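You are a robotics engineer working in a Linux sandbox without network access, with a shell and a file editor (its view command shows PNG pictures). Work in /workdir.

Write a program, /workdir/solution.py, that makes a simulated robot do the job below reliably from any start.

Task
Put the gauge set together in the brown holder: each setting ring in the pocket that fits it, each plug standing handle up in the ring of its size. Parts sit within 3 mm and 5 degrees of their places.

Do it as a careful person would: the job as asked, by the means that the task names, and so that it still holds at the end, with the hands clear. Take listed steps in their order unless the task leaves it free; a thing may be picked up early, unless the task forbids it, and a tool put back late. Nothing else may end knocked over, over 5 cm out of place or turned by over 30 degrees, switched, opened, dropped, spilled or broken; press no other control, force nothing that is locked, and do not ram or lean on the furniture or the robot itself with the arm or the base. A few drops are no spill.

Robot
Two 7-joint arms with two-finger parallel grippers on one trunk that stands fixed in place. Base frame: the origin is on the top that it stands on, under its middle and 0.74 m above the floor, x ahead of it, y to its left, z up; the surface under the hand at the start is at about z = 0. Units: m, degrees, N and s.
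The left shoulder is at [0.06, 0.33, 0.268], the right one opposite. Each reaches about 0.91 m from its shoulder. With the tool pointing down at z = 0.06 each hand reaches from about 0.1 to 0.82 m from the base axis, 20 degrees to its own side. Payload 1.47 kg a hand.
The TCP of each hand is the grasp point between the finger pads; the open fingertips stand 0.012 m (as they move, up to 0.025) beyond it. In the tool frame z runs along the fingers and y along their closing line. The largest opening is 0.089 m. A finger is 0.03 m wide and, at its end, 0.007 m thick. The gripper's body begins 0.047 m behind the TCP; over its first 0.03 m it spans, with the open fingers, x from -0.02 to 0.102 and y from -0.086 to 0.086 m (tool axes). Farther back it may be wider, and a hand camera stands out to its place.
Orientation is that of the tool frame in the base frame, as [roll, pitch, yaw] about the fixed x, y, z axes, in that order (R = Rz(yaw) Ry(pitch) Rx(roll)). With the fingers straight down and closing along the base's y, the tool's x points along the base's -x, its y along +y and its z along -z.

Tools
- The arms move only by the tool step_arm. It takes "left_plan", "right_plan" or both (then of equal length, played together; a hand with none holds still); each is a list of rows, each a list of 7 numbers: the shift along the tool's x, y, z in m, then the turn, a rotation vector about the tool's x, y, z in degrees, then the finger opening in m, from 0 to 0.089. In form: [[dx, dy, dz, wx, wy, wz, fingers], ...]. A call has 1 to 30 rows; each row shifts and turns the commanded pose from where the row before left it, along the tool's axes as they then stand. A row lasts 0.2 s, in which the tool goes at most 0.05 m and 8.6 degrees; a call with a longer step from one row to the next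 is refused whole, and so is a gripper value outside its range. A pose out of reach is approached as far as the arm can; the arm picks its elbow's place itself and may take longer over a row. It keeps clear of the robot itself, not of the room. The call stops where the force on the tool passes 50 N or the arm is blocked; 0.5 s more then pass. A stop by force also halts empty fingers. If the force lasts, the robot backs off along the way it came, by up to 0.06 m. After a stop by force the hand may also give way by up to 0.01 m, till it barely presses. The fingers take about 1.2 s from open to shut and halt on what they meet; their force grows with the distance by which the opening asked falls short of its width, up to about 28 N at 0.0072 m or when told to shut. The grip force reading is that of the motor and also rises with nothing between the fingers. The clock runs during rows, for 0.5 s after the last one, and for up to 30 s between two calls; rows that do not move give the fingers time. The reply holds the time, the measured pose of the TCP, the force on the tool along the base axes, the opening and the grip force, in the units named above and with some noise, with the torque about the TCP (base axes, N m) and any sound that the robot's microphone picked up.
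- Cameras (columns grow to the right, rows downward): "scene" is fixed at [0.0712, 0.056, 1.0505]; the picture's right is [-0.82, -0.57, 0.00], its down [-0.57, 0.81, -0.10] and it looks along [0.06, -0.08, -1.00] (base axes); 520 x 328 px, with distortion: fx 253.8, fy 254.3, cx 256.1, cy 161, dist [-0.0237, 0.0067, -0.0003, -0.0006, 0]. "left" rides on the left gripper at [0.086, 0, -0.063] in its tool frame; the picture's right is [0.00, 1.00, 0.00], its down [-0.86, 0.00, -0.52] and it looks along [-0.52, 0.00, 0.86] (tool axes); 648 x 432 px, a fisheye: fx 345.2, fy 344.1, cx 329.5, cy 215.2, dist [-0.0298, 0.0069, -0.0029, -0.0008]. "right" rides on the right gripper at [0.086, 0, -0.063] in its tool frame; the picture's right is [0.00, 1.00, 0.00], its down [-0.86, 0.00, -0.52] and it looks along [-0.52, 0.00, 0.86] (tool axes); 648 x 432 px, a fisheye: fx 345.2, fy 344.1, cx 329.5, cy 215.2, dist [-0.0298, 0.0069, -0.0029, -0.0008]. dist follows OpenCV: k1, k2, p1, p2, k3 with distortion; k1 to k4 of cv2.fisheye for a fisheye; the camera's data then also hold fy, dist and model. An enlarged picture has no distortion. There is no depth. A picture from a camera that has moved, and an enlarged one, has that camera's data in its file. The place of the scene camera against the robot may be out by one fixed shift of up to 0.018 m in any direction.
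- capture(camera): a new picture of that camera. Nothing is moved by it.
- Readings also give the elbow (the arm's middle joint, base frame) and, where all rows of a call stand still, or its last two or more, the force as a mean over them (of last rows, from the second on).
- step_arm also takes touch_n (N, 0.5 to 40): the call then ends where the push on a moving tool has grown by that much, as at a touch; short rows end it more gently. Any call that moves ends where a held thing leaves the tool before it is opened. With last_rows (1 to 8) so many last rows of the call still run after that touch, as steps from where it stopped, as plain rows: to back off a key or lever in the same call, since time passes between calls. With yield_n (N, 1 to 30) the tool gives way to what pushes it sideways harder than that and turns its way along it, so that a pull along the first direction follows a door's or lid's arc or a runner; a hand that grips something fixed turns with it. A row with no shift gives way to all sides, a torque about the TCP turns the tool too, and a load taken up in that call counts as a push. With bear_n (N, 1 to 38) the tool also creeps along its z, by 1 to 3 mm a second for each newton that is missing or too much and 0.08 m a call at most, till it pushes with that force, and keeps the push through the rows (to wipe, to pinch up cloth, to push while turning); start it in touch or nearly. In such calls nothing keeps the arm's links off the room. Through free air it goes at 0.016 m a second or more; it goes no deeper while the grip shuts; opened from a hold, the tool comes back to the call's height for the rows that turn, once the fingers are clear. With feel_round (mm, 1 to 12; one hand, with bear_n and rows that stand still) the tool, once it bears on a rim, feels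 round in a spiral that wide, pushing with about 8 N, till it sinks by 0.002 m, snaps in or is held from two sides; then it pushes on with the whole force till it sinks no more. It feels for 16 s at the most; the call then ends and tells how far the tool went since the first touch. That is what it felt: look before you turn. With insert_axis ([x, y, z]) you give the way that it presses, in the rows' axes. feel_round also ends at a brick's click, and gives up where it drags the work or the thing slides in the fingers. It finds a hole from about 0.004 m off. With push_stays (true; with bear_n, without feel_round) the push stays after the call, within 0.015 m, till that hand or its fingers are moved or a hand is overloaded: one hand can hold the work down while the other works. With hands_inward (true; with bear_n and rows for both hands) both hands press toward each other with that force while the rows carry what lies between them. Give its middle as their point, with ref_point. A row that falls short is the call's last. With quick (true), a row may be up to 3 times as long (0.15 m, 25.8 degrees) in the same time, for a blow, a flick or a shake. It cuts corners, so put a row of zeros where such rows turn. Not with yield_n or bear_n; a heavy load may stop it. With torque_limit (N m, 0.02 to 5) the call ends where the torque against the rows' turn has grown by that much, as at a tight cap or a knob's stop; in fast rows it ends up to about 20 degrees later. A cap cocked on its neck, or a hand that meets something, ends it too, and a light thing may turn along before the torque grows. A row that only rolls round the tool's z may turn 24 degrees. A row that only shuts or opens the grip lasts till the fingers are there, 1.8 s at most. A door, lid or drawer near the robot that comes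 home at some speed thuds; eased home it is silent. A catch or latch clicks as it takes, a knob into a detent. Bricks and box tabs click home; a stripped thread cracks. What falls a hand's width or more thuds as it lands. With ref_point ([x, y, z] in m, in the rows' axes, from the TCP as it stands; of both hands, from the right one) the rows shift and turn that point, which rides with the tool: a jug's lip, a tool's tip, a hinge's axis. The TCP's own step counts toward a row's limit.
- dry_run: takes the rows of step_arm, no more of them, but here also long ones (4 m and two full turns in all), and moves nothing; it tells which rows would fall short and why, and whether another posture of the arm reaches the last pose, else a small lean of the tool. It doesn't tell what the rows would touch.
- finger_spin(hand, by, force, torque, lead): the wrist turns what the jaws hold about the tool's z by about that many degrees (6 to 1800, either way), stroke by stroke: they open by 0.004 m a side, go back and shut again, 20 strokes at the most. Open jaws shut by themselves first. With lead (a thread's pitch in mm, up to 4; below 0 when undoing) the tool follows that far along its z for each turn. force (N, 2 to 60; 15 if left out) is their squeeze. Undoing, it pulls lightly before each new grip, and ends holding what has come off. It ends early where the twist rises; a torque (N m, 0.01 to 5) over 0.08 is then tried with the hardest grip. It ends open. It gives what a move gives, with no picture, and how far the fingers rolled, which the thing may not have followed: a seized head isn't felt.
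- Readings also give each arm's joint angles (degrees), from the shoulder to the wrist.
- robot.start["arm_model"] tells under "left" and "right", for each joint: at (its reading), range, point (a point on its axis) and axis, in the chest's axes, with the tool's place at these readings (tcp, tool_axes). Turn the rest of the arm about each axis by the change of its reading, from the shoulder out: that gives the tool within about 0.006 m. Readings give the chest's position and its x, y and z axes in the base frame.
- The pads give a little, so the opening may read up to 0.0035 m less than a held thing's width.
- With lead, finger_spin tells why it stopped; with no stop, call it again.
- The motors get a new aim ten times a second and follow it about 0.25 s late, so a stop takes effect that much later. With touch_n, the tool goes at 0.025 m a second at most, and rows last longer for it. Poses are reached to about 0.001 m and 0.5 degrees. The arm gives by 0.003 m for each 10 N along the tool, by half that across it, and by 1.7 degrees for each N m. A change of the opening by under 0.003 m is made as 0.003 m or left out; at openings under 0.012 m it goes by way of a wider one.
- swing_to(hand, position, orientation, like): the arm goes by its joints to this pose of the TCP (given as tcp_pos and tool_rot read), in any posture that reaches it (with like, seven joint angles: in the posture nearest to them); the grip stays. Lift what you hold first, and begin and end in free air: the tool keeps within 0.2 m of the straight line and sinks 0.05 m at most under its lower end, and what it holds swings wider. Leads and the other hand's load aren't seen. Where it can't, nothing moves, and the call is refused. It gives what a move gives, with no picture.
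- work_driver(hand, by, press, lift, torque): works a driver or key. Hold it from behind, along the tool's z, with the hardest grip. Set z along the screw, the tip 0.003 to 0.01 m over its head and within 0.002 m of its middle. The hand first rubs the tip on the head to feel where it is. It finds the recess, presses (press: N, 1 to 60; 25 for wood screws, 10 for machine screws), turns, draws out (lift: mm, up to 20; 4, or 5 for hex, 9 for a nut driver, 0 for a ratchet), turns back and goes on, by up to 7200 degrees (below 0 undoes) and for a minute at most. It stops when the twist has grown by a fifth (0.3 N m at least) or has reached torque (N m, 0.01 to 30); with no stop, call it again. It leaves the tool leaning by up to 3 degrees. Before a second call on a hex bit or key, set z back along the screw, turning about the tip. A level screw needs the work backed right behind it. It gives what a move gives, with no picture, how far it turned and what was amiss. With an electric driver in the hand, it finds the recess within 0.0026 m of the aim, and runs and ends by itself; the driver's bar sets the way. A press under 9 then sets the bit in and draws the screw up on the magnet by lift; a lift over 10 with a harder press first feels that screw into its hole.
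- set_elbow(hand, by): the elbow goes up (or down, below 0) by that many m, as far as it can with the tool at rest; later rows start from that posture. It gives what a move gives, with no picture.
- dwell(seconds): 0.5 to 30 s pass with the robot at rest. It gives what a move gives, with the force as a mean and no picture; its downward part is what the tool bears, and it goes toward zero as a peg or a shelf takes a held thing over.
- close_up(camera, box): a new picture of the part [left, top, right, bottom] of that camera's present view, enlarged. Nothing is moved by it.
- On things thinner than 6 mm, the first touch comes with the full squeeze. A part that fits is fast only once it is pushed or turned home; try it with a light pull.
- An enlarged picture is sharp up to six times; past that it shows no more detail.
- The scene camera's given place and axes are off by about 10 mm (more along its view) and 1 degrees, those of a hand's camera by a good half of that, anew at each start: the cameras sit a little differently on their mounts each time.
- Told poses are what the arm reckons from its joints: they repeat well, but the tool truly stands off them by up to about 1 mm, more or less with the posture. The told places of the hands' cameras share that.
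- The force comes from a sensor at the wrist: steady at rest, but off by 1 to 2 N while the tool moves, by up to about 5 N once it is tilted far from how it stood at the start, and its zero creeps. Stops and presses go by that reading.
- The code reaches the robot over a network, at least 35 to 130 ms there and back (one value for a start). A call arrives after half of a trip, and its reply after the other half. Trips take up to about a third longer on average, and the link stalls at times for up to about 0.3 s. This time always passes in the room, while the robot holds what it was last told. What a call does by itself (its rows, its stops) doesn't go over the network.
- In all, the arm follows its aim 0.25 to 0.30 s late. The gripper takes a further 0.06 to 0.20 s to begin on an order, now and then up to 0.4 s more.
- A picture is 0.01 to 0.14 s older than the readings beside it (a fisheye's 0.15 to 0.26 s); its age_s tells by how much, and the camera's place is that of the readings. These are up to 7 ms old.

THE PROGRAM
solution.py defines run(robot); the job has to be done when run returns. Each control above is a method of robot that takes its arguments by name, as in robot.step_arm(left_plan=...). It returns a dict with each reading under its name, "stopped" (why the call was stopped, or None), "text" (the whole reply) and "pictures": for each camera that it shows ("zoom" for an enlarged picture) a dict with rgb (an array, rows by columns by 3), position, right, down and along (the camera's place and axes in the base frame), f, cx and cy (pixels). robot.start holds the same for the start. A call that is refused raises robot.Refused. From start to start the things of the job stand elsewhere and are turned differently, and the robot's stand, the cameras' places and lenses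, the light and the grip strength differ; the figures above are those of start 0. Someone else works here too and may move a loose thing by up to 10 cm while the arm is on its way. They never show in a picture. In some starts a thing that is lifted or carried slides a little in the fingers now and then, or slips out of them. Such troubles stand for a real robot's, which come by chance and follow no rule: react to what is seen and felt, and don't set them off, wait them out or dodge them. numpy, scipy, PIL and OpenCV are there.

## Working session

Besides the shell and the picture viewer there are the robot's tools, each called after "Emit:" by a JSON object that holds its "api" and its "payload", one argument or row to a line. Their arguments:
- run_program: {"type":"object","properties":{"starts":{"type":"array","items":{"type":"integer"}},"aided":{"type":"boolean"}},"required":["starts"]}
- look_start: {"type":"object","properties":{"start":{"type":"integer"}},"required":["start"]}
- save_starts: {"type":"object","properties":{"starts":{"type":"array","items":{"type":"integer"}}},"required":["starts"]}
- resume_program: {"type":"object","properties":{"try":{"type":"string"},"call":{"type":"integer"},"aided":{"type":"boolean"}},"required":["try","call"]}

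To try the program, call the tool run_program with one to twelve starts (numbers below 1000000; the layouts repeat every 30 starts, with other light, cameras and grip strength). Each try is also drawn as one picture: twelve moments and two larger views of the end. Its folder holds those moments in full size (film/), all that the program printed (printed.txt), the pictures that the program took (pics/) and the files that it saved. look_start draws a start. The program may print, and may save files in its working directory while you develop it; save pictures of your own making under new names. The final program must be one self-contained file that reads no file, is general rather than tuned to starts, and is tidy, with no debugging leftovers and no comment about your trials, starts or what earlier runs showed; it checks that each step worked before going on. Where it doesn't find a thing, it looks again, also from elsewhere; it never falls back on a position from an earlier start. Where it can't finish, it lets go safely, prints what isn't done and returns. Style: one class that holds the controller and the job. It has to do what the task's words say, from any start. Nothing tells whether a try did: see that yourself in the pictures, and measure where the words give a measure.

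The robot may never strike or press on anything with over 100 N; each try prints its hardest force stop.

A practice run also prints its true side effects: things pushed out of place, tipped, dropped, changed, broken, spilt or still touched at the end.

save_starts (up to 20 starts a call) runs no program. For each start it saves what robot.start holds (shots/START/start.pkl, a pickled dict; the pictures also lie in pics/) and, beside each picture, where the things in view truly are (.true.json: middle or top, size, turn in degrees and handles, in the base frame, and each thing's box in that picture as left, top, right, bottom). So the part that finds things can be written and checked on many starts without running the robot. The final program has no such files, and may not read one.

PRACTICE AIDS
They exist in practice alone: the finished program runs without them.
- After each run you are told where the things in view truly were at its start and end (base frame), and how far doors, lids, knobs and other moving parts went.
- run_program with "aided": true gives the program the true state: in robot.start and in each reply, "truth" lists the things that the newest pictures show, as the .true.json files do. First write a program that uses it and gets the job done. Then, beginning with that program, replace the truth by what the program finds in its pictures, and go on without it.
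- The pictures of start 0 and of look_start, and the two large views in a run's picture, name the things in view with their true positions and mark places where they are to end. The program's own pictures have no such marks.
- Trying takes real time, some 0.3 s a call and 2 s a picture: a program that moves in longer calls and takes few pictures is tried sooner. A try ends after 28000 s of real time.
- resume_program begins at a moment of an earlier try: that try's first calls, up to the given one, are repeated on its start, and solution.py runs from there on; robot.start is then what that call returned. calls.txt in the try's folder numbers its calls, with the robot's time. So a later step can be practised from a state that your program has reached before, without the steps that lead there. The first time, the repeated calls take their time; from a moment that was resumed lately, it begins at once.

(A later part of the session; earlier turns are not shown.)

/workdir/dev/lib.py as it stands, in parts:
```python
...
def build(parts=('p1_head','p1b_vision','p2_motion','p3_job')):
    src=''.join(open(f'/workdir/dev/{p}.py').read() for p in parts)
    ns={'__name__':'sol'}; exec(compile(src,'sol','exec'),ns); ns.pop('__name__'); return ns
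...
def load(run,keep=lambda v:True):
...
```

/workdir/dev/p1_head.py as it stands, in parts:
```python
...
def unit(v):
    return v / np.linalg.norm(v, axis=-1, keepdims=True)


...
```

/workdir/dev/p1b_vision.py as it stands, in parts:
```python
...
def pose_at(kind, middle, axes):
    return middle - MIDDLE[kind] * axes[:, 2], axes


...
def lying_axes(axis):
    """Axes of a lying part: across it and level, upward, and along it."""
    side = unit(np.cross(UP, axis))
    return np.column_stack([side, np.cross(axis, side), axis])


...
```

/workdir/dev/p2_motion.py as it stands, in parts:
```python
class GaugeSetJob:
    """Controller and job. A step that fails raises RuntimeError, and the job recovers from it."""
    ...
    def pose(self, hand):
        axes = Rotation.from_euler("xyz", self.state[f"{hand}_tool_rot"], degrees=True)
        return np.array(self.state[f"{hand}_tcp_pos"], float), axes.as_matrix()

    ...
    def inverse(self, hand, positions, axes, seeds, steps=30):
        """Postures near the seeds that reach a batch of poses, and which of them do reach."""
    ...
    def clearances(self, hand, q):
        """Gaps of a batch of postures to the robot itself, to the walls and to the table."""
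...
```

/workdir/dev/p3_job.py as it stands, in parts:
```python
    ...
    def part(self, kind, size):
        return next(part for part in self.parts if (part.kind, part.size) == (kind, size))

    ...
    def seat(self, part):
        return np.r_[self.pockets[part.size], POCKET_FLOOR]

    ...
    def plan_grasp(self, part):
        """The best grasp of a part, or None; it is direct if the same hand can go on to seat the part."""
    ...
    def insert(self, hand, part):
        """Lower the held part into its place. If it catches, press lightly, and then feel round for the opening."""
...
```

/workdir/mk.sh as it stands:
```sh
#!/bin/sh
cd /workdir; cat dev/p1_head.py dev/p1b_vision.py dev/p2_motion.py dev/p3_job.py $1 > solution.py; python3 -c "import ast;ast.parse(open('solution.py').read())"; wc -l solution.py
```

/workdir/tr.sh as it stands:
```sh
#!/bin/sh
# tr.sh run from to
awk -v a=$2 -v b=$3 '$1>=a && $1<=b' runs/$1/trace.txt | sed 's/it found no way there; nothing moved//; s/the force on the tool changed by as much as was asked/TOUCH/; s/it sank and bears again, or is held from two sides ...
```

Emit:
{"api": "run_program", "payload": {
  "starts": [124,130,116,131,132,133],
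  "aided": true
}}

```text
start 124: the program ran to its end; ended at 1383 s after 1022 calls; force stops 0; side effects: none; picture: runs/027_start124/film.png
truly, at the start (base frame, m): setting ring middle [0.243, 0.161, 0.009], turned -81.0 degrees; setting plug middle [0.308, -0.402, 0.043], turned -82.0 degrees; setting ring middle [0.383, 0.08, 0.009], turned 117.0 degrees; setting plug middle [0.321, -0.501, 0.043], turned -82.0 degrees; setting ring middle [0.39, 0.001, 0.009], turned 157.0 degrees; setting plug middle [0.301, -0.356, 0.043], turned -82.0 degrees; setting ring middle [0.075, 0.142, 0.009], turned -149.0 degrees; setting plug middle [0.48, -0.344, 0.035], turned -141.0 degrees; setting ring middle [0.105, 0.032, 0.009], turned 151.0 degrees; setting plug middle [0.12, -0.503, 0.035], turned -47.0 degrees; inner link middle [0.34, 0.4, 0.015], turned -94.0 degrees; stock tub middle [0.55, 0.025, 0.03], turned -87.0 degrees; outer plate middle [0.265, 0.399, 0.022], turned -90.0 degrees; inner link middle [0.41, 0.46, 0.015], turned -88.0 degrees; outer plate middle [0.205, 0.399, 0.022], turned -90.0 degrees; plate rest middle [0.235, 0.455, 0.01], turned -90.0 degrees
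truly, at the end (base frame, m): setting ring middle [0.225, 0.014, 0.021], turned 168.0 degrees; setting plug middle [0.225, 0.014, 0.047], turned -30.0 degrees; setting ring middle [0.225, -0.041, 0.021], turned 105.0 degrees; setting plug middle [0.225, -0.041, 0.047], turned -120.0 degrees; setting ring middle [0.225, -0.102, 0.021], turned -124.0 degrees; setting plug middle [0.225, -0.102, 0.047], turned 28.0 degrees; setting ring middle [0.225, -0.169, 0.021], turned -147.0 degrees; setting plug middle [0.224, -0.169, 0.047], turned 38.0 degrees; setting ring middle [0.225, -0.242, 0.021], turned 104.0 degrees; setting plug middle [0.225, -0.242, 0.047], turned 45.0 degrees
Trouble with the 8 mm ring: test drop.
Trouble with the 12 mm ring: test drop.
Trouble with the 16 mm ring: test let go.
Trouble with the left hand: test no aside.
Trouble with the left hand: test no aside.
Trouble with the 16 mm ring: the left hand did not arrive: stopped in row 6 (left hand): the held thing left the tool; the commanded pose is now the measured one.
Trouble with the 20 mm ring: test drop.
Trouble with the 25 mm ring: test drop.
Trouble with the 8 mm plug: test drop.
Trouble with the 12 mm plug: test drop.
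Trouble with the 12 mm plug: the right hand did not arrive: stopped in row 16 (right hand): the held thing left the tool; the commanded pose is now the measured one.
Trouble with the 16 mm plug: test let go.
Trouble with the right hand: test no aside.
Trouble with the right hand: test no aside.
Trouble with the 16 mm plug: test drop.
Trouble with the 20 mm plug: test drop.
Trouble with the 20 mm plug: the right hand did not arrive: stopped in row 14 (right hand): the held thing left the tool; the commanded pose is now the measured one.
Trouble with the 20 mm plug: the left hand did not arrive: stopped in row 5 (left hand): the held thing left the tool; the commanded pose is now the measured one.
Trouble with the 25 mm plug: the right hand did not arrive: stopped in row 5 (right hand): the held thing left the tool; the commanded pose is now the measured one.
All rings and plugs are in place.

start 130: the program ran to its end; ended at 1975 s after 1577 calls; force stops 0; side effects: none; picture: runs/027_start130/film.png
truly, at the start (base frame, m): setting ring middle [0.321, 0.022, 0.009], turned -115.0 degrees; setting plug middle [0.177, -0.434, 0.043], turned -88.0 degrees; setting ring middle [0.237, 0.134, 0.009], turned 75.0 degrees; setting plug middle [0.179, -0.534, 0.043], turned -88.0 degrees; setting ring middle [0.329, -0.179, 0.009], turned -49.0 degrees; setting plug middle [0.175, -0.388, 0.043], turned -88.0 degrees; setting ring middle [0.252, 0.209, 0.009], turned -160.0 degrees; setting plug middle [0.26, -0.226, 0.035], turned -121.0 degrees; setting ring middle [0.313, -0.086, 0.009], turned -48.0 degrees; setting plug middle [0.426, -0.447, 0.035], turned 141.0 degrees; stock tub middle [0.5, 0.025, 0.03], turned -87.0 degrees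; inner link middle [0.29, 0.4, 0.015], turned -94.0 degrees; outer plate middle [0.215, 0.399, 0.022], turned -90.0 degrees
truly, at the end (base frame, m): setting ring middle [0.175, 0.014, 0.021], turned -149.0 degrees; setting plug middle [0.175, 0.014, 0.047], turned -64.0 degrees; setting ring middle [0.175, -0.04, 0.021], turned 67.0 degrees; setting plug middle [0.175, -0.04, 0.047], turned -179.0 degrees; setting ring middle [0.175, -0.103, 0.021], turned -23.0 degrees; setting plug middle [0.127, -0.365, 0.008], turned -42.0 degrees; setting ring middle [0.175, -0.169, 0.021], turned -166.0 degrees; setting plug middle [0.175, -0.169, 0.047], turned 21.0 degrees; setting ring middle [0.176, -0.242, 0.021], turned 151.0 degrees; setting plug middle [0.176, -0.241, 0.047], turned 180.0 degrees
Trouble with the 8 mm ring: test drop.
Trouble with the 12 mm ring: test drop.
Trouble with the 16 mm ring: test let go.
Trouble with the left hand: test no aside.
Trouble with the left hand: test no aside.
Trouble with the 16 mm ring: test drop.
Trouble with the 20 mm ring: test drop.
Trouble with the 25 mm ring: test drop.
Trouble with the 8 mm plug: test drop.
Trouble with the 12 mm plug: test drop.
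Trouble with the 16 mm plug: test let go.
Trouble with the right hand: test no aside.
Trouble with the right hand: test no aside.
Trouble with the 16 mm plug: test drop.
Trouble with the 16 mm plug: it is no longer where it was.
Trouble with the 16 mm plug: it was not found.
Trouble with the 16 mm plug: it was not found.
Trouble with the 20 mm plug: test drop.
Trouble with the 25 mm plug: test drop.
Not in place: the 16 mm plug.

start 116: the program ran to its end; ended at 1269 s after 916 calls; force stops 0; side effects: none; picture: runs/027_start116/film.png
truly, at the start (base frame, m): setting ring middle [0.313, 0.129, 0.009], turned -130.0 degrees; setting plug middle [0.306, -0.253, 0.043], turned -104.0 degrees; setting ring middle [0.379, 0.222, 0.009], turned -14.0 degrees; setting plug middle [0.282, -0.35, 0.043], turned -104.0 degrees; setting ring middle [0.355, -0.039, 0.009], turned 7.0 degrees; setting plug middle [0.317, -0.208, 0.043], turned -104.0 degrees; setting ring middle [0.079, 0.166, 0.009], turned 139.0 degrees; setting plug middle [0.466, -0.217, 0.035], turned 148.0 degrees; setting ring middle [0.196, 0.292, 0.009], turned 16.0 degrees; setting plug middle [0.141, -0.451, 0.035], turned 94.0 degrees; stock tub middle [0.5, 0.075, 0.03], turned -87.0 degrees; inner link middle [0.36, 0.51, 0.015], turned -88.0 degrees; inner link middle [0.29, 0.45, 0.015], turned -94.0 degrees; outer plate middle [0.215, 0.449, 0.022], turned -90.0 degrees; inner link middle [0.29, 0.57, 0.015], turned -87.0 degrees; outer plate middle [0.215, 0.561, 0.022], turned -90.0 degrees
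truly, at the end (base frame, m): setting ring middle [0.175, 0.063, 0.021], turned -45.0 degrees; setting plug middle [0.175, 0.064, 0.047], turned -132.0 degrees; setting ring middle [0.175, 0.01, 0.021], turned 61.0 degrees; setting plug middle [0.175, 0.01, 0.047], turned -120.0 degrees; setting ring middle [0.175, -0.053, 0.021], turned 17.0 degrees; setting plug middle [0.175, -0.053, 0.047], turned -165.0 degrees; setting ring middle [0.175, -0.119, 0.021], turned 165.0 degrees; setting plug middle [0.175, -0.119, 0.047], turned 135.0 degrees; setting ring middle [0.175, -0.191, 0.021], turned 95.0 degrees; setting plug middle [0.175, -0.191, 0.047], turned 154.0 degrees
Trouble with the 8 mm ring: test drop.
Trouble with the 12 mm ring: test drop.
Trouble with the 16 mm ring: test let go.
Trouble with the right hand: test no aside.
Trouble with the right hand: test no aside.
Trouble with the 16 mm ring: test drop.
Trouble with the 20 mm ring: the left hand did not arrive: stopped in row 6 (left hand): the held thing left the tool; the commanded pose is now the measured one.
Trouble with the 25 mm ring: test drop.
Trouble with the 8 mm plug: test drop.
Trouble with the 12 mm plug: test drop.
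Trouble with the 16 mm plug: test let go.
Trouble with the right hand: test no aside.
Trouble with the right hand: test no aside.
Trouble with the 16 mm plug: test drop.
Trouble with the 16 mm plug: the left hand did not arrive: stopped in row 8 (left hand): the held thing left the tool; the commanded pose is now the measured one.
Trouble with the 20 mm plug: test drop.
Trouble with the 25 mm plug: test drop.
All rings and plugs are in place.

start 131: the program ran to its end; ended at 2405 s after 2058 calls; force stops 0; side effects: none; picture: runs/027_start131/film.png
truly, at the start (base frame, m): setting ring middle [0.332, 0.253, 0.009], turned 42.0 degrees; setting plug middle [0.242, -0.473, 0.043], turned -103.0 degrees; setting ring middle [0.475, -0.219, 0.009], turned 168.0 degrees; setting plug middle [0.219, -0.571, 0.043], turned -103.0 degrees; setting ring middle [0.152, 0.048, 0.009], turned -101.0 degrees; setting plug middle [0.252, -0.429, 0.043], turned -103.0 degrees; setting ring middle [0.409, -0.061, 0.009], turned -85.0 degrees; setting plug middle [0.312, -0.333, 0.035], turned -80.0 degrees; setting ring middle [0.376, 0.084, 0.009], turned -60.0 degrees; setting plug middle [0.382, -0.534, 0.035], turned 150.0 degrees; inner link middle [0.34, 0.35, 0.015], turned -94.0 degrees; stock tub middle [0.55, -0.025, 0.03], turned -87.0 degrees; outer plate middle [0.265, 0.349, 0.022], turned -90.0 degrees; inner link middle [0.41, 0.41, 0.015], turned -88.0 degrees; outer plate middle [0.205, 0.349, 0.022], turned -90.0 degrees; inner link middle [0.34, 0.47, 0.015], turned -87.0 degrees
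truly, at the end (base frame, m): setting ring middle [0.225, -0.036, 0.021], turned 2.0 degrees; setting plug middle [0.225, -0.036, 0.047], turned -135.0 degrees; setting ring middle [0.225, -0.09, 0.021], turned -135.0 degrees; setting plug middle [0.225, -0.09, 0.047], turned 61.0 degrees; setting ring middle [0.225, -0.152, 0.021], turned -143.0 degrees; setting plug middle [0.225, -0.152, 0.047], turned 88.0 degrees; setting ring middle [0.226, -0.219, 0.021], turned -113.0 degrees; setting plug middle [0.226, -0.219, 0.047], turned -165.0 degrees; setting ring middle [0.226, -0.292, 0.021], turned -87.0 degrees; setting plug middle [0.123, -0.28, 0.011], turned 35.0 degrees
Trouble with the 8 mm ring: test drop.
Trouble with the 8 mm ring: it is no longer where it was.
Trouble with the 12 mm ring: test drop.
Trouble with the 16 mm ring: test let go.
Trouble with the left hand: test no aside.
Trouble with the left hand: test no aside.
Trouble with the 16 mm ring: test drop.
Trouble with the 20 mm ring: test drop.
Trouble with the 25 mm ring: test drop.
Trouble with the 8 mm plug: test drop.
Trouble with the 12 mm plug: test drop.
Trouble with the 16 mm plug: test let go.
Trouble with the right hand: test no aside.
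Trouble with the right hand: test no aside.
Trouble with the 16 mm plug: test drop.
Trouble with the 20 mm plug: test drop.
Trouble with the 25 mm plug: test drop.
Trouble with the 25 mm plug: it was not found.
Trouble with the 25 mm plug: it was not found.
Not in place: the 25 mm plug.

start 132: the program ran to its end; ended at 1568 s after 1190 calls; force stops 0; side effects: none; picture: runs/027_start132/film.png
truly, at the start (base frame, m): setting ring middle [0.193, -0.245, 0.009], turned -5.0 degrees; setting plug middle [0.357, -0.463, 0.043], turned -96.0 degrees; setting ring middle [0.43, 0.188, 0.009], turned -137.0 degrees; setting plug middle [0.347, -0.563, 0.043], turned -96.0 degrees; setting ring middle [0.457, -0.164, 0.009], turned -87.0 degrees; setting plug middle [0.362, -0.418, 0.043], turned -96.0 degrees; setting ring middle [0.152, 0.046, 0.009], turned -27.0 degrees; setting plug middle [0.36, -0.302, 0.035], turned 60.0 degrees; setting ring middle [0.261, 0.187, 0.009], turned -103.0 degrees; setting plug middle [0.508, -0.311, 0.035], turned 88.0 degrees; stock tub middle [0.6, -0.025, 0.03], turned -87.0 degrees; inner link middle [0.39, 0.35, 0.015], turned -94.0 degrees; outer plate middle [0.315, 0.349, 0.022], turned -90.0 degrees; inner link middle [0.46, 0.41, 0.015], turned -88.0 degrees; outer plate middle [0.255, 0.349, 0.022], turned -90.0 degrees; gauge stand middle [0.352, -0.513, 0.012], turned -96.0 degrees
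truly, at the end (base frame, m): setting ring middle [0.275, -0.035, 0.021], turned 22.0 degrees; setting plug middle [0.275, -0.035, 0.047], turned 29.0 degrees; setting ring middle [0.275, -0.09, 0.021], turned 173.0 degrees; setting plug middle [0.275, -0.09, 0.047], turned -135.0 degrees; setting ring middle [0.275, -0.152, 0.021], turned -99.0 degrees; setting plug middle [0.276, -0.152, 0.047], turned -76.0 degrees; setting ring middle [0.276, -0.219, 0.021], turned 46.0 degrees; setting plug middle [0.276, -0.219, 0.047], turned 75.0 degrees; setting ring middle [0.275, -0.292, 0.021], turned -113.0 degrees; setting plug middle [0.274, -0.292, 0.047], turned 180.0 degrees
Trouble with the 8 mm ring: test drop.
Trouble with the 12 mm ring: test drop.
Trouble with the 16 mm ring: test let go.
Trouble with the left hand: test no aside.
Trouble with the left hand: test no aside.
Trouble with the 16 mm ring: test drop.
Trouble with the 20 mm ring: test drop.
Trouble with the 25 mm ring: test drop.
Trouble with the 8 mm plug: test drop.
Trouble with the 12 mm plug: test drop.
Trouble with the 16 mm plug: test let go.
Trouble with the right hand: test no aside.
Trouble with the right hand: test no aside.
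Trouble with the 16 mm plug: test drop.
Trouble with the 16 mm plug: the right hand did not arrive: stopped in row 9 (right hand): the held thing left the tool; the commanded pose is now the measured one.
Trouble with the 16 mm plug: a finger met something on the way.
Trouble with the 16 mm plug: the left hand did not arrive: out of reach.
Trouble with the 16 mm plug: the right hand did not arrive: stopped in row 5 (right hand): the held thing left the tool; the commanded pose is now the measured one.
Trouble with the 20 mm plug: the right hand did not arrive: stopped in row 6 (right hand): the held thing left the tool; the commanded pose is now the measured one.
Trouble with the 25 mm plug: test drop.
All rings and plugs are in place.

start 133: the program ran to its end; ended at 1269 s after 894 calls; force stops 0; side effects: none; picture: runs/027_start133/film.png
truly, at the start (base frame, m): setting ring middle [0.375, -0.058, 0.009], turned -83.0 degrees; setting plug middle [0.373, -0.406, 0.043], turned -100.0 degrees; setting ring middle [0.403, -0.152, 0.009], turned 80.0 degrees; setting plug middle [0.356, -0.505, 0.043], turned -100.0 degrees; setting ring middle [0.331, 0.077, 0.009], turned -3.0 degrees; setting plug middle [0.381, -0.361, 0.043], turned -100.0 degrees; setting ring middle [0.129, 0.215, 0.009], turned -3.0 degrees; setting plug middle [0.493, -0.497, 0.035], turned -173.0 degrees; setting ring middle [0.112, 0.06, 0.009], turned 24.0 degrees; setting plug middle [0.475, -0.281, 0.035], turned -138.0 degrees; inner link middle [0.39, 0.35, 0.015], turned -94.0 degrees; outer plate middle [0.315, 0.349, 0.022], turned -90.0 degrees; stock tub middle [0.6, -0.025, 0.03], turned -87.0 degrees; inner link middle [0.46, 0.41, 0.015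], turned -88.0 degrees; outer plate middle [0.255, 0.349, 0.022], turned -90.0 degrees; plate rest middle [0.285, 0.405, 0.01], turned -90.0 degrees
truly, at the end (base frame, m): setting ring middle [0.275, -0.036, 0.021], turned -35.0 degrees; setting plug middle [0.275, -0.036, 0.047], turned -180.0 degrees; setting ring middle [0.275, -0.091, 0.021], turned -151.0 degrees; setting plug middle [0.275, -0.091, 0.047], turned 104.0 degrees; setting ring middle [0.275, -0.151, 0.021], turned -149.0 degrees; setting plug middle [0.275, -0.152, 0.047], turned -29.0 degrees; setting ring middle [0.275, -0.218, 0.021], turned -46.0 degrees; setting plug middle [0.275, -0.218, 0.047], turned -105.0 degrees; setting ring middle [0.274, -0.292, 0.021], turned 4.0 degrees; setting plug middle [0.274, -0.292, 0.047], turned -112.0 degrees
Trouble with the 8 mm ring: test drop.
Trouble with the 12 mm ring: test drop.
Trouble with the 16 mm ring: test let go.
Trouble with the right hand: test no aside.
Trouble with the right hand: test no aside.
Trouble with the 16 mm ring: test drop.
Trouble with the 20 mm ring: test drop.
Trouble with the 25 mm ring: test drop.
Trouble with the 25 mm ring: it is no longer where it was.
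Trouble with the 8 mm plug: test drop.
Trouble with the 8 mm plug: a finger met something on the way.
Trouble with the 12 mm plug: test drop.
Trouble with the 16 mm plug: test let go.
Trouble with the right hand: test no aside.
Trouble with the right hand: test no aside.
Trouble with the 16 mm plug: test drop.
Trouble with the 20 mm plug: test drop.
Trouble with the 25 mm plug: test drop.
All rings and plugs are in place.
```

```bash
cd /workdir; grep -n "EXCEPTION" runs/027*/trace.txt | head; for r in 130 131; do echo == $r; n=$(grep -n "TEST DROP" runs/027_start$r/trace.txt | sed -n "$([ $r = 130 ] && echo 8 || echo 10)p" | cut -d: -f1); tail -n +$n runs/027_start$r/trace.txt | grep -vE "evidence|low_path|REFUSED| dry " | sed 's/ size \[[^]]*\]//' | cut -c1-170 | awk '{k=$3; if(k!=p||$3!="measure")print; p=k}' | head -48; done
```

```text
== 130
720  982.6    TEST DROP 0 [180.8, -390.0, 158.6]
720  982.6    !! test drop
720  982.6  recover 
721  984.2  recover 
721  984.2  assemble the 16 mm plug
721  984.2    search [ 0.17898353 -0.38877128  0.0946106 ]
726  991.1      inspect plug 1.18 [123.5, -386.0, 54.0] [0. 0. 1.]
732  996.7        measure plug2 q0.71 sh[0.79 1.  ] at [154.0, -356.0, 43.9] tilt 115.2 err [8.0, -0.5, 7.0] true tilt 114
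732  996.7    plan_grasp -> right cost 54.1 direct False stands False w 0.070 open 0.083 aside -0.008 z [-0.2   0.16 -0.97] q [  60.  -28.  -76.  139.  158.  -64. -139.]
737 1010.7    plan_grasp -> right cost 55.3 direct False stands False w 0.070 open 0.083 aside -0.008 z [-0.39  0.31 -0.87] q [-32. -23.  -1. 150.   2.  82.   5.]
742 1020.6    measure plug2 q0.75 sh[0.81 1.  ] at [147.6, -355.2, 36.8] tilt 113.8 err [1.3, -0.2, 0.7] true tilt 113
744 1027.4    step_arm right {'touch_n': 4} [133.2, -384.9, 38.0] F [-0.5, 0.6, 0.5] w 0.083  [] 
745 1027.4    measure plug2 q0.42 sh[0.48 0.54] at [151.4, -358.4, 37.4] tilt 113.4 err [3.4, -1.8, 1.5] true tilt 113
745 1027.4    !! it is no longer where it was
745 1027.4  recover 
747 1030.7  recover 
747 1030.7  assemble the 16 mm plug
747 1030.7    search [ 0.11721344 -0.38948206  0.01667   ]
903 1195.6      inspect plug 1.24 [106.8, -381.9, 9.0] [-0.3 -1.   0. ]
987 1285.5      inspect plug 1.34 [118.5, -379.6, 9.0] [-0.7 -0.7  0. ]
1013 1335.9      inspect plug 1.29 [138.7, -359.6, 54.0] [0. 0. 1.]
1019 1340.5        measure plug2 q0.35 sh[0.6  0.29] at [111.3, -361.8, 1.6] tilt 46.9 err [8.1, -5.9, 17.5] true tilt 90
1022 1345.3      inspect plug 0.91 [191.1, -175.4, 54.0] [0. 0. 1.]
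1027 1349.6      inspect plug 0.86 [191.1, -240.4, 54.0] [0. 0. 1.]
1035 1354.5        measure plug2 q0.22 sh[0.05 0.71] at [202.7, -225.1, -0.4] tilt 0.0 err [-57.3, 0.9, -0.4] true tilt 0
1050 1372.5      !! it was not found
1050 1372.5    !! it was not found
1050 1372.5  recover 
1050 1372.5  recover 
1050 1372.5  assemble the 16 mm plug
1050 1372.5    search [ 0.11721344 -0.38948206  0.01667   ]
1121 1447.7      inspect plug 1.32 [118.6, -377.7, 9.0] [-0.3 -1.   0. ]
1217 1547.0      inspect plug 1.44 [117.6, -380.3, 9.0] [-0.5 -0.9  0. ]
1326 1666.0      inspect plug 1.36 [119.0, -378.7, 9.0] [-0.7 -0.7  0. ]
1347 1697.3        swing_to right {} [277.0, -462.7, 243.5] F [0.2, 0.5, -0.2] w 0.0887  [] (array([ -10.,  -23.,  -13.,  135.,  170.,  -58., -174.]), [13.4, -27.0, -28.5
1349 1699.2        swing_to right {} [433.8, -509.2, 276.3] F [0.8, 0.6, -0.4] w 0.0887  [] (array([ -10.,  -23.,  -13.,  135.,  170.,  -20., -174.]), [4.4, -25.2, -18.9,
1352 1705.8      inspect plug 1.31 [140.3, -360.4, 54.0] [0. 0. 1.]
1358 1710.2        measure plug2 q0.61 sh[0.77] at [122.8, -369.7, 13.2] tilt 46.1 err [20.7, -8.6, 29.5] true tilt 90
1386 1746.4      inspect plug 0.91 [191.8, -176.2, 54.0] [0. 0. 1.]
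1391 1750.4      inspect plug 0.89 [193.5, -240.1, 54.0] [0. 0. 1.]
1399 1755.2        measure plug2 q0.21 sh[0.12 0.62] at [203.0, -221.2, 2.0] tilt 0.0 err [-57.0, 4.8, 2.0] true tilt 0
1414 1774.0      !! it was not found
1414 1774.0    !! it was not found
1414 1774.0  recover 
1414 1774.0  recover 
1414 1774.0  assemble the 20 mm plug
1414 1774.0    plan_grasp -> left cost 1.5 direct True stands True w 0.015 open 0.041 aside 0.0 z [-0. -0. -1.] q [68. 25.  3. 88. -1. 67. 70.]
1418 1780.1    measure plug3 q0.91 sh[0.94 1.  ] at [259.9, -227.5, -0.2] tilt 0.0 err [-0.1, -1.5, -0.2] true tilt 0
== 131
788 1037.8    TEST DROP 2 [216.2, -286.6, 160.1]
788 1037.8    !! test drop
788 1037.8  recover 
789 1039.6  recover 
789 1039.6  assemble the 25 mm plug
789 1039.6    search [ 0.20915036 -0.27955036  0.09605032]
795 1049.4      inspect plug 1.18 [117.2, -264.1, 9.0] [-0.5  0.9  0. ]
815 1083.5        swing_to right {} [476.4, 39.7, 421.2] F [-0.1, 0.2, 0.4] w 0.0889  [] (array([  31.,   -6.,    9.,  103., -173.,  -20.,  174.]), [-7.6, -8.9, 37.8, 105
817 1085.5        swing_to right {} [245.4, -146.5, 244.2] F [0.1, 0.3, 0.6] w 0.0889  [] (array([  31.,  -23.,    9.,  135., -173.,  -56.,  174.]), [9.8, -26.0, 22.4, 13
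819 1086.8        swing_to right {} [280.8, -190.3, 246.7] F [-0.1, 0.1, 0.5] w 0.0889  [] (array([  26.,  -23.,    0.,  135., -173.,  -56.,  174.]), [0.1, -24.8, 17.7, 1
824 1098.5      inspect plug 1.40 [118.0, -264.8, 9.0] [-0.5  0.9  0. ]
867 1136.4      inspect plug 1.53 [116.2, -264.4, 9.0] [-0.3  1.   0. ]
905 1181.8      inspect plug 1.30 [117.4, -262.3, 9.0] [-0.7  0.7  0. ]
929 1221.8        swing_to right {} [281.0, -188.7, 246.0] F [-0.4, -0.3, 0.0] w 0.0889  [] (array([  26.,  -23.,    0.,  135., -173.,  -55.,  174.]), [1.5, -24.6, 16.4, 
935 1232.6      inspect plug 1.54 [118.6, -265.2, 9.0] [-0.5  0.9  0. ]
960 1253.6      inspect plug 0.86 [233.0, -288.1, 54.0] [0. 0. 1.]
965 1257.9      inspect plug 0.82 [183.8, -268.4, 54.0] [0. 0. 1.]
973 1262.5        measure plug4 q0.34 sh[0.38 0.5 ] at [182.5, -274.8, 22.1] tilt 27.4 err [-27.5, -54.1, 6.2] true tilt 0
978 1270.2      inspect plug 1.09 [117.4, -262.9, 9.0] [-0.5  0.9  0. ]
992 1298.6        swing_to right {} [475.4, 41.8, 421.0] F [-0.4, 0.2, 0.2] w 0.0889  [] (array([  31.,   -6.,    9.,  103., -173.,  -20.,  174.]), [-3.3, -8.1, 35.4, 104
996 1301.8        swing_to right {} [281.5, -189.4, 245.7] F [-0.3, 0.1, 0.1] w 0.0889  [] (array([  26.,  -23.,    0.,  135., -173.,  -56.,  174.]), [1.0, -24.5, 16.9, 1
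1004 1312.5      inspect plug 0.94 [215.3, -296.7, 54.0] [0. 0. 1.]
1009 1316.8      inspect plug 0.86 [198.2, -49.4, 54.0] [0. 0. 1.]
1017 1323.4        measure plug4 q0.41 sh[0.86 0.04] at [194.8, -47.0, 10.2] tilt 22.3 err [-17.5, -7.0, -4.4] true tilt 0
1017 1323.4      inspect plug 0.82 [180.9, -272.0, 54.0] [0. 0. 1.]
1025 1330.2        measure plug4 q0.36 sh[0.4 0.5] at [192.5, -259.9, 36.8] tilt 31.5 err [-16.4, -34.4, 19.6] true tilt 0
1045 1355.1      inspect plug 1.66 [117.4, -268.0, 9.0] [-0.5  0.9  0. ]
1070 1373.8      inspect plug 0.92 [245.7, -301.0, 54.0] [0. 0. 1.]
1090 1392.6      inspect plug 0.93 [369.1, 331.7, 54.0] [0. 0. 1.]
1096 1396.9        measure plug4 q0.24 sh[0.38 0.19] at [352.0, 324.5, 2.3] tilt 0.0 err [127.0, 360.5, -9.7] true tilt 0
1096 1396.9      inspect plug 0.91 [371.3, 452.5, 54.0] [0. 0. 1.]
1104 1403.0        measure plug4 q0.19 sh[0.38 0.08] at [369.6, 429.0, 9.8] tilt 0.0 err [144.6, 465.0, -2.2] true tilt 0
1104 1403.0      inspect plug 0.90 [350.8, 405.5, 54.0] [0. 0. 1.]
1112 1408.9        measure plug4 q0.23 sh[0.43 0.12] at [362.5, 431.1, 6.7] tilt 0.0 err [137.6, 467.1, -5.3] true tilt 0
1112 1408.9      inspect plug 0.89 [374.8, 427.3, 54.0] [0. 0. 1.]
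1120 1415.1        measure plug4 q0.28 sh[0.48 0.  ] at [383.4, 414.6, 4.4] tilt 88.5 err [140.6, 480.7, -41.7] true tilt 0
1120 1415.1      inspect plug 0.84 [404.9, 366.4, 54.0] [0. 0. 1.]
1128 1421.2        measure plug4 q0.34 sh[0.6  0.17] at [415.3, 316.9, 34.5] tilt 14.5 err [191.1, 361.6, 21.4] true tilt 0
1128 1421.2      inspect plug 0.92 [369.8, 309.0, 54.0] [0. 0. 1.]
1136 1427.5        measure plug4 q0.23 sh[0.33 0.22] at [352.5, 317.1, 3.2] tilt 0.0 err [127.5, 353.1, -8.8] true tilt 0
1136 1427.5      inspect plug 0.81 [419.9, 385.0, 54.0] [0. 0. 1.]
1144 1433.8        measure plug4 q0.32 sh[0.57 0.33] at [418.5, 372.3, 10.0] tilt 0.0 err [193.5, 408.3, -2.0] true tilt 0
1150 1443.4      inspect plug 1.42 [117.6, -265.3, 9.0] [-0.5  0.9  0. ]
1175 1464.0      inspect plug 0.91 [218.7, -281.6, 54.0] [0. 0. 1.]
1180 1468.5      inspect plug 0.80 [183.5, -268.1, 54.0] [0. 0. 1.]
1188 1473.0        measure plug4 q0.19 sh[0.33 0.19] at [178.0, -266.9, -2.8] tilt 0.0 err [55.0, 13.1, 21.2] true tilt 95
1193 1480.1      inspect plug 1.22 [117.3, -264.1, 9.0] [-0.5  0.9  0. ]
1213 1513.4        swing_to right {} [476.7, 39.6, 420.4] F [-0.4, 0.2, 0.3] w 0.0889  [] (array([  31.,   -6.,    9.,  103., -173.,  -20.,  174.]), [-7.6, -8.7, 37.9, 10
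```

```bash
cd /workdir && cat > tmp/t55.py <<'E'
import sys; sys.path.insert(0,'dev')
from lib import *
ns=build(); globals().update(ns)
for run,lay,size in (('027_start131',11,4),('027_start130',10,2)):
    st=pickle.load(open(f'shots/{lay}/start.pkl','rb')); j=GaugeSetJob(Record(start=st,Refused=Exception))
    L=pickle.load(open(f'runs/{run}/log.pkl','rb'))
    j.pockets=L['pockets']; j.terrain=L['terrain']; j.table=L['table']
    for p in j.parts: p.pose=(j.seat(p),np.eye(3))
    T=[t for v in L['views'] for t in v.truth if 'plug' in t['name'] and 80<t['tilt']<100][-1]; print(T)
    seed={4:([117.4,-264,9.],[-0.4,0.92,0]),2:([118.5,-379,9.],[-0.5,-0.86,0])}[size]
    p=j.part('plug',size); p.pose=pose_at('plug',np.array(seed[0])/1000,lying_axes(unit(np.array(seed[1]))))
    for k in range(6):
        r=j.plan_grasp(p)
        if r is None: print('none'); break
        r.outcome='unreached'; p.plans.append(r); h=r.hand
        q,ok=j.inverse(h,r.pose[0][None],r.pose[1][None],r.posture[None])
        print(f"{h} {r.cost:.0f} st {r.stands} w {r.width} z{np.round(r.pose[1][:,2],2)} pitch {np.degrees(np.arcsin(r.pose[1][2,0])):.0f} aside {r.aside} open {r.opening:.3f} cl{j.clearances(h,q)[0][0]*1000:.0f} q {np.round(np.degrees(q[0]))}")
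E
python3 tmp/t55.py; ./tr.sh 027_start131 795 823 150 | head -24
```

```text
{'name': 'setting plug', 'centre': [0.123, -0.28, 0.011], 'size': [0.025, 0.025, 0.07], 'yaw': 35.0, 'tilt': 95, 'foot_top_z': [-0.009, 0.031]}
none
{'name': 'setting plug', 'centre': [0.127, -0.365, 0.008], 'size': [0.017, 0.016, 0.07], 'yaw': -42.0, 'tilt': 90, 'foot_top_z': [0.0, 0.016]}
none
795 1049.4      inspect plug 1.18 [117.2, -264.1, 9.0] [-0.5  0.9  0. ]
797 1052.2        REFUSED swing_to  [ 0.129 -0.245  0.152] [  27.  -40.   13.  163. -170.  -56.  151.]
799 1054.3        REFUSED swing_to  [ 0.129 -0.245  0.152] [  27.  -40.   13.  163. -170.  -56.  151.]
801 1058.4        REFUSED swing_to  [ 0.129 -0.245  0.152] [  27.  -40.   13.  163. -170.  -56.  151.]
804 1067.6        REFUSED swing_to  [ 0.135 -0.25   0.152] [  72.  -40.  -13.  163.  170.  -56. -153.]
806 1069.6        REFUSED swing_to  [ 0.135 -0.25   0.152] [  72.  -40.  -13.  163.  170.  -56. -153.]
808 1071.4        REFUSED swing_to  [ 0.129 -0.245  0.152] [  70.  -39.  -10.  163.  172.  -56. -174.]
810 1072.6        REFUSED swing_to  [ 0.129 -0.245  0.152] [  70.  -39.  -10.  163.  172.  -56. -174.]
812 1073.8        REFUSED swing_to  [ 0.129 -0.245  0.152] [  70.  -39.  -10.  163.  172.  -56. -174.]
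815 1083.5        swing_to right {} [476.4, 39.7, 421.2] F [-0.1, 0.2, 0.4] w 0.0889  [] (array([  31.,   -6.,    9.,  103., -173.,  -20.,  174.]), [-
816 1083.5        REFUSED swing_to  [ 0.135 -0.25   0.152] [  31.  -39.    9.  163. -173.  -56.  174.]
817 1085.5        swing_to right {} [245.4, -146.5, 244.2] F [0.1, 0.3, 0.6] w 0.0889  [] (array([  31.,  -23.,    9.,  135., -173.,  -56.,  174.]), [
818 1085.5        REFUSED swing_to  [ 0.135 -0.25   0.152] [  31.  -39.    9.  163. -173.  -56.  174.]
819 1086.8        swing_to right {} [280.8, -190.3, 246.7] F [-0.1, 0.1, 0.5] w 0.0889  [] (array([  26.,  -23.,    0.,  135., -173.,  -56.,  174.]), 
```

```bash
cd /workdir && cp -r dev tmp/dev_bak6 && ./mk.sh && python3 -c "import ast;ast.parse(open('solution.py').read())" && grep -nE "^class |open\(|pickle|truth|print\(" solution.py; sed -n 20,66p solution.py; sed -n '/^def band_edges/,/^def plug_edges/p;/^def places_of/,/^def plug_scores/p' solution.py
```

```text
1679 solution.py
574:class GaugeSetJob:
1095:                inside = self.footprint(part, 0.002)
1100:    def footprint(part, margin):
1206:            inside = self.footprint(part, 0.05 if in_stand else 0.008)
1638:            print(f"Trouble with {topic}: {trouble}.")
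1675:        print(f"Not in place: {', '.join(missing)}." if missing else "All rings and plugs are in place.")
UP = np.array([0.0, 0.0, 1.0])

# The gauge set, smallest size first. A part's pose is the middle of its foot and its axes.
BORES = (0.008, 0.012, 0.016, 0.020, 0.025)
RING_DIAMETERS = (0.032, 0.038, 0.044, 0.050, 0.056)
SIZES = range(len(BORES))
RING_HEIGHT = 0.018
RING_CHAMFER = 0.0008
RING_BAND = (0.005, 0.013)
PLUG_HEIGHT = 0.070
PLUG_SHOULDER = 0.0247
PLUG_BAND = (0.0305, 0.0355)
HANDLE_FLATS = (0.0140, 0.0144, 0.0149, 0.0154, 0.0160)
HANDLE_CHAMFER = 0.001
HEAD_CHAMFER = 0.0008
HANDLE_SPINS = np.radians([0, 15, 30, 45])
HOLDER_TOP = 0.018
POCKET_RADII = np.array(RING_DIAMETERS) / 2 + 0.0005
POCKET_FLOOR = 0.012
STAND_FLOOR = 0.008
STAND_TOP = 0.024

MIDDLE = {"ring": RING_HEIGHT, "plug": 0.05}   # height of the middle of the edges that are measured
TO_BAND = MIDDLE["plug"] - np.mean(PLUG_BAND)
EDGE_RISE = {"steel": 0.08, "light": 0.12, "green": 0.08, "table": 0.06}
BLOOM = 0.8             # pixels by which bright areas spread in a picture
PAD_GIVE = 0.0006       # how much of a held handle's width the finger pads hide
LEVEL_SLACK = np.array([0.01, 0.01, 1e-4, 1e-4, 1e-4])
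UPRIGHT_SLACK = np.array([0.01, 0.01, 0.006, 0.001, 0.001])
LYING_SLACK = np.array([0.01, 0.0004, 0.01, 0.015, 0.1])
ON_EDGE_SLACK = np.array([0.01, 0.002, 0.01, 0.01, 0.1])
FREE_SLACK = np.array([0.01, 0.01, 0.006, 0.15, 0.15])
HELD_SLACK = np.array([0.002, 0.002, 0.0005, 0.002, 0.002])
SLID_SLACK = np.array([0.004, 0.002, 0.004, 0.01, 0.1])

TRIES = 14              # for each part
OPEN = 0.089
RELEASE = 0.012         # how far the fingers open to let go
DETOUR_COST = 25        # of setting a part down on the way, for another grasp
# By a grasp's outcome: the cost of using its arm and wrist again, its orientation, and its closing line.
BLAME = {"unreached": (2, 15, 0), "obstructed": (2, 5, 20), "held": (0, 4, 0)}
# Ways to fit the fingers round a part: room to open beyond its width, shift along the pads, cost.
APPROACHES = ((0.026, 0.0, 0), (0.013, 0.0, 2), (0.013, 0.008, 4), (0.013, -0.008, 4))
# Pitches of the tool against an upright part that a grasp may have, each with its cost.
PITCHES = {"ring": ((0, 0), (-15, 5), (15, 5)),
           "plug": ((0, 0), (-15, 2), (15, 3), (-30, 4), (-45, 6), (30, 7), (-55, 9), (45, 12)),
           "lying ring": ((-32, 0),),
def band_edges(size, eye):
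    """Sides and ends of the dark band round a ring, as seen from a point in its own frame."""
    radius, facing = RING_DIAMETERS[size] / 2, unit(eye * [1, 1, 0] + 1e-9)
    grazing = np.arccos(min(radius / np.linalg.norm(eye[:2]), 1))
    arc = turn(np.linspace(-0.7, 0.7, 16)[:, None] * grazing * UP) @ facing
    limbs = turn([grazing * UP, -grazing * UP]) @ facing
    sides = [(radius * d + z * UP, np.cross(UP, d), sign * UP) for d in arc for z, sign in zip(RING_BAND, (-1, 1))]
    ends = [(radius * d + z * UP, UP, d) for d in limbs for z in np.linspace(*RING_BAND, 10)[2:-2]]
    return [("light", *map(np.array, zip(*edge))) for edge in (sides, ends)]


def plug_edges(size, eye, held):
def places_of(view, mask, height):
    """Evenly spaced points at a height that a view shows within a mask, as far as it shows them well."""
    stride = max(int(0.0018 * view.focal[0] / view.origin[2]), 1)
    points = meet_level(view, rays(view, np.argwhere(mask[::stride, ::stride])[:, ::-1] * stride), height)
    return points[np.linalg.norm(points - view.origin, axis=1) < 0.62]


def dark_places(view, height):
    """Points at a height where a view shows something dark and narrow."""
    light = feature(view, "light")
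    kernel = np.ones((2 * int(0.017 * view.focal[0] / view.origin[2]) + 1,) * 2, np.uint8)
    dark = cv2.morphologyEx(np.nan_to_num(light, nan=np.nanmin(light)), cv2.MORPH_BLACKHAT, kernel) > 0.35
    return places_of(view, ndimage.binary_erosion(dark & ~view.hidden, np.ones((3, 3))), height)


def on_edge_seeds(view, size):
    """Likely rings of a size that stand on their edge: dark bands with lighter steel on both sides.

    The axis of each points to the middle of the work space, from where a hand has room to come.
    """
    radius = RING_DIAMETERS[size] / 2
    centres = dark_places(view, 2 * radius) - radius * UP
    centres, axes = np.repeat(centres, 12, axis=0), np.tile(circle(24)[:12], (len(centres), 1))
    axes *= np.sign(np.sum(axes * (WORK_SPACE - centres), axis=1, keepdims=True) + 1e-9)
    side = unit(np.cross(axes, view.origin - centres))
    arc = np.array([np.cos(a) * np.cross(side, axes) + np.sin(a) * side for a in np.linspace(-1, 1, 7)])
    band, *steel = (sample(feature(view, "light"), project(view, centres + radius * arc + offset * axes))
                    for offset in (0, -0.0065, 0.0065))
    scores = np.clip(np.minimum(*steel) - band, -0.3, 0.7).mean(axis=0)
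    fits = [(scores[i], measure_ring(view, centres[i] + RING_HEIGHT / 2 * axes[i], axes[i], [size], 0.005))
            for i in peaks(centres, scores, 0.25, 0.03, 4)]
    return [seed_from(view, score, fit) for score, fit in fits if fit.share > 0.55 and fit.quality > 0.7]


def seed_from(view, score, fit):
    return Record(kind=fit.kind, score=score + fit.quality, middle=middle_of(fit.kind, fit.pose),
                  axis=fit.pose[1][:, 2], view=view)


def ring_seeds(view, lost):
    """Likely rings in a view: bright annuli with a darker bore, flat on the table unless of a size that was lost."""
    cell = 0.002
    grid = level_grid(*(np.arange(c - 0.5, c + 0.5, cell) for c in view.origin[:2]), RING_HEIGHT)
    steel = sample(feature(view, "steel"), project(view, grid))
    steel = np.nan_to_num(steel, nan=np.nanmedian(steel))
    offsets = np.arange(-18, 19) * cell
    radius = np.hypot(offsets[:, None], offsets)

    def mean(low, high):
        kernel = ((radius >= low) & (radius < high)).astype(np.float32)
        return cv2.filter2D(steel, -1, kernel / kernel.sum())

    scores = np.max([mean(bore / 2 + 0.002, outer / 2 - 0.001)
                     - np.maximum(mean(outer / 2 + 0.002, outer / 2 + 0.007), mean(0, bore / 2 - 0.001) - 0.05)
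                     for bore, outer in zip(BORES, RING_DIAMETERS)], axis=0)
    points, scores = grid[scores > 0.1], scores[scores > 0.1]
    seeds = [seed for size in lost for seed in on_edge_seeds(view, size)]
    for i in peaks(points, scores, 0.1, 0.025, 10):
        guess = pose_at("ring", points[i], np.eye(3))
        fits = [fit_pose(view, "ring", size, [guess], LEVEL_SLACK, 0.005) for size in SIZES]
        fits += [measure_ring(view, points[i], UP, [size], 0.005) for size in lost]
        seeds.append(seed_from(view, scores[i], max(fits, key=lambda fit: fit.quality)))
    return seeds


def plug_scores(view, middles, axis):
```

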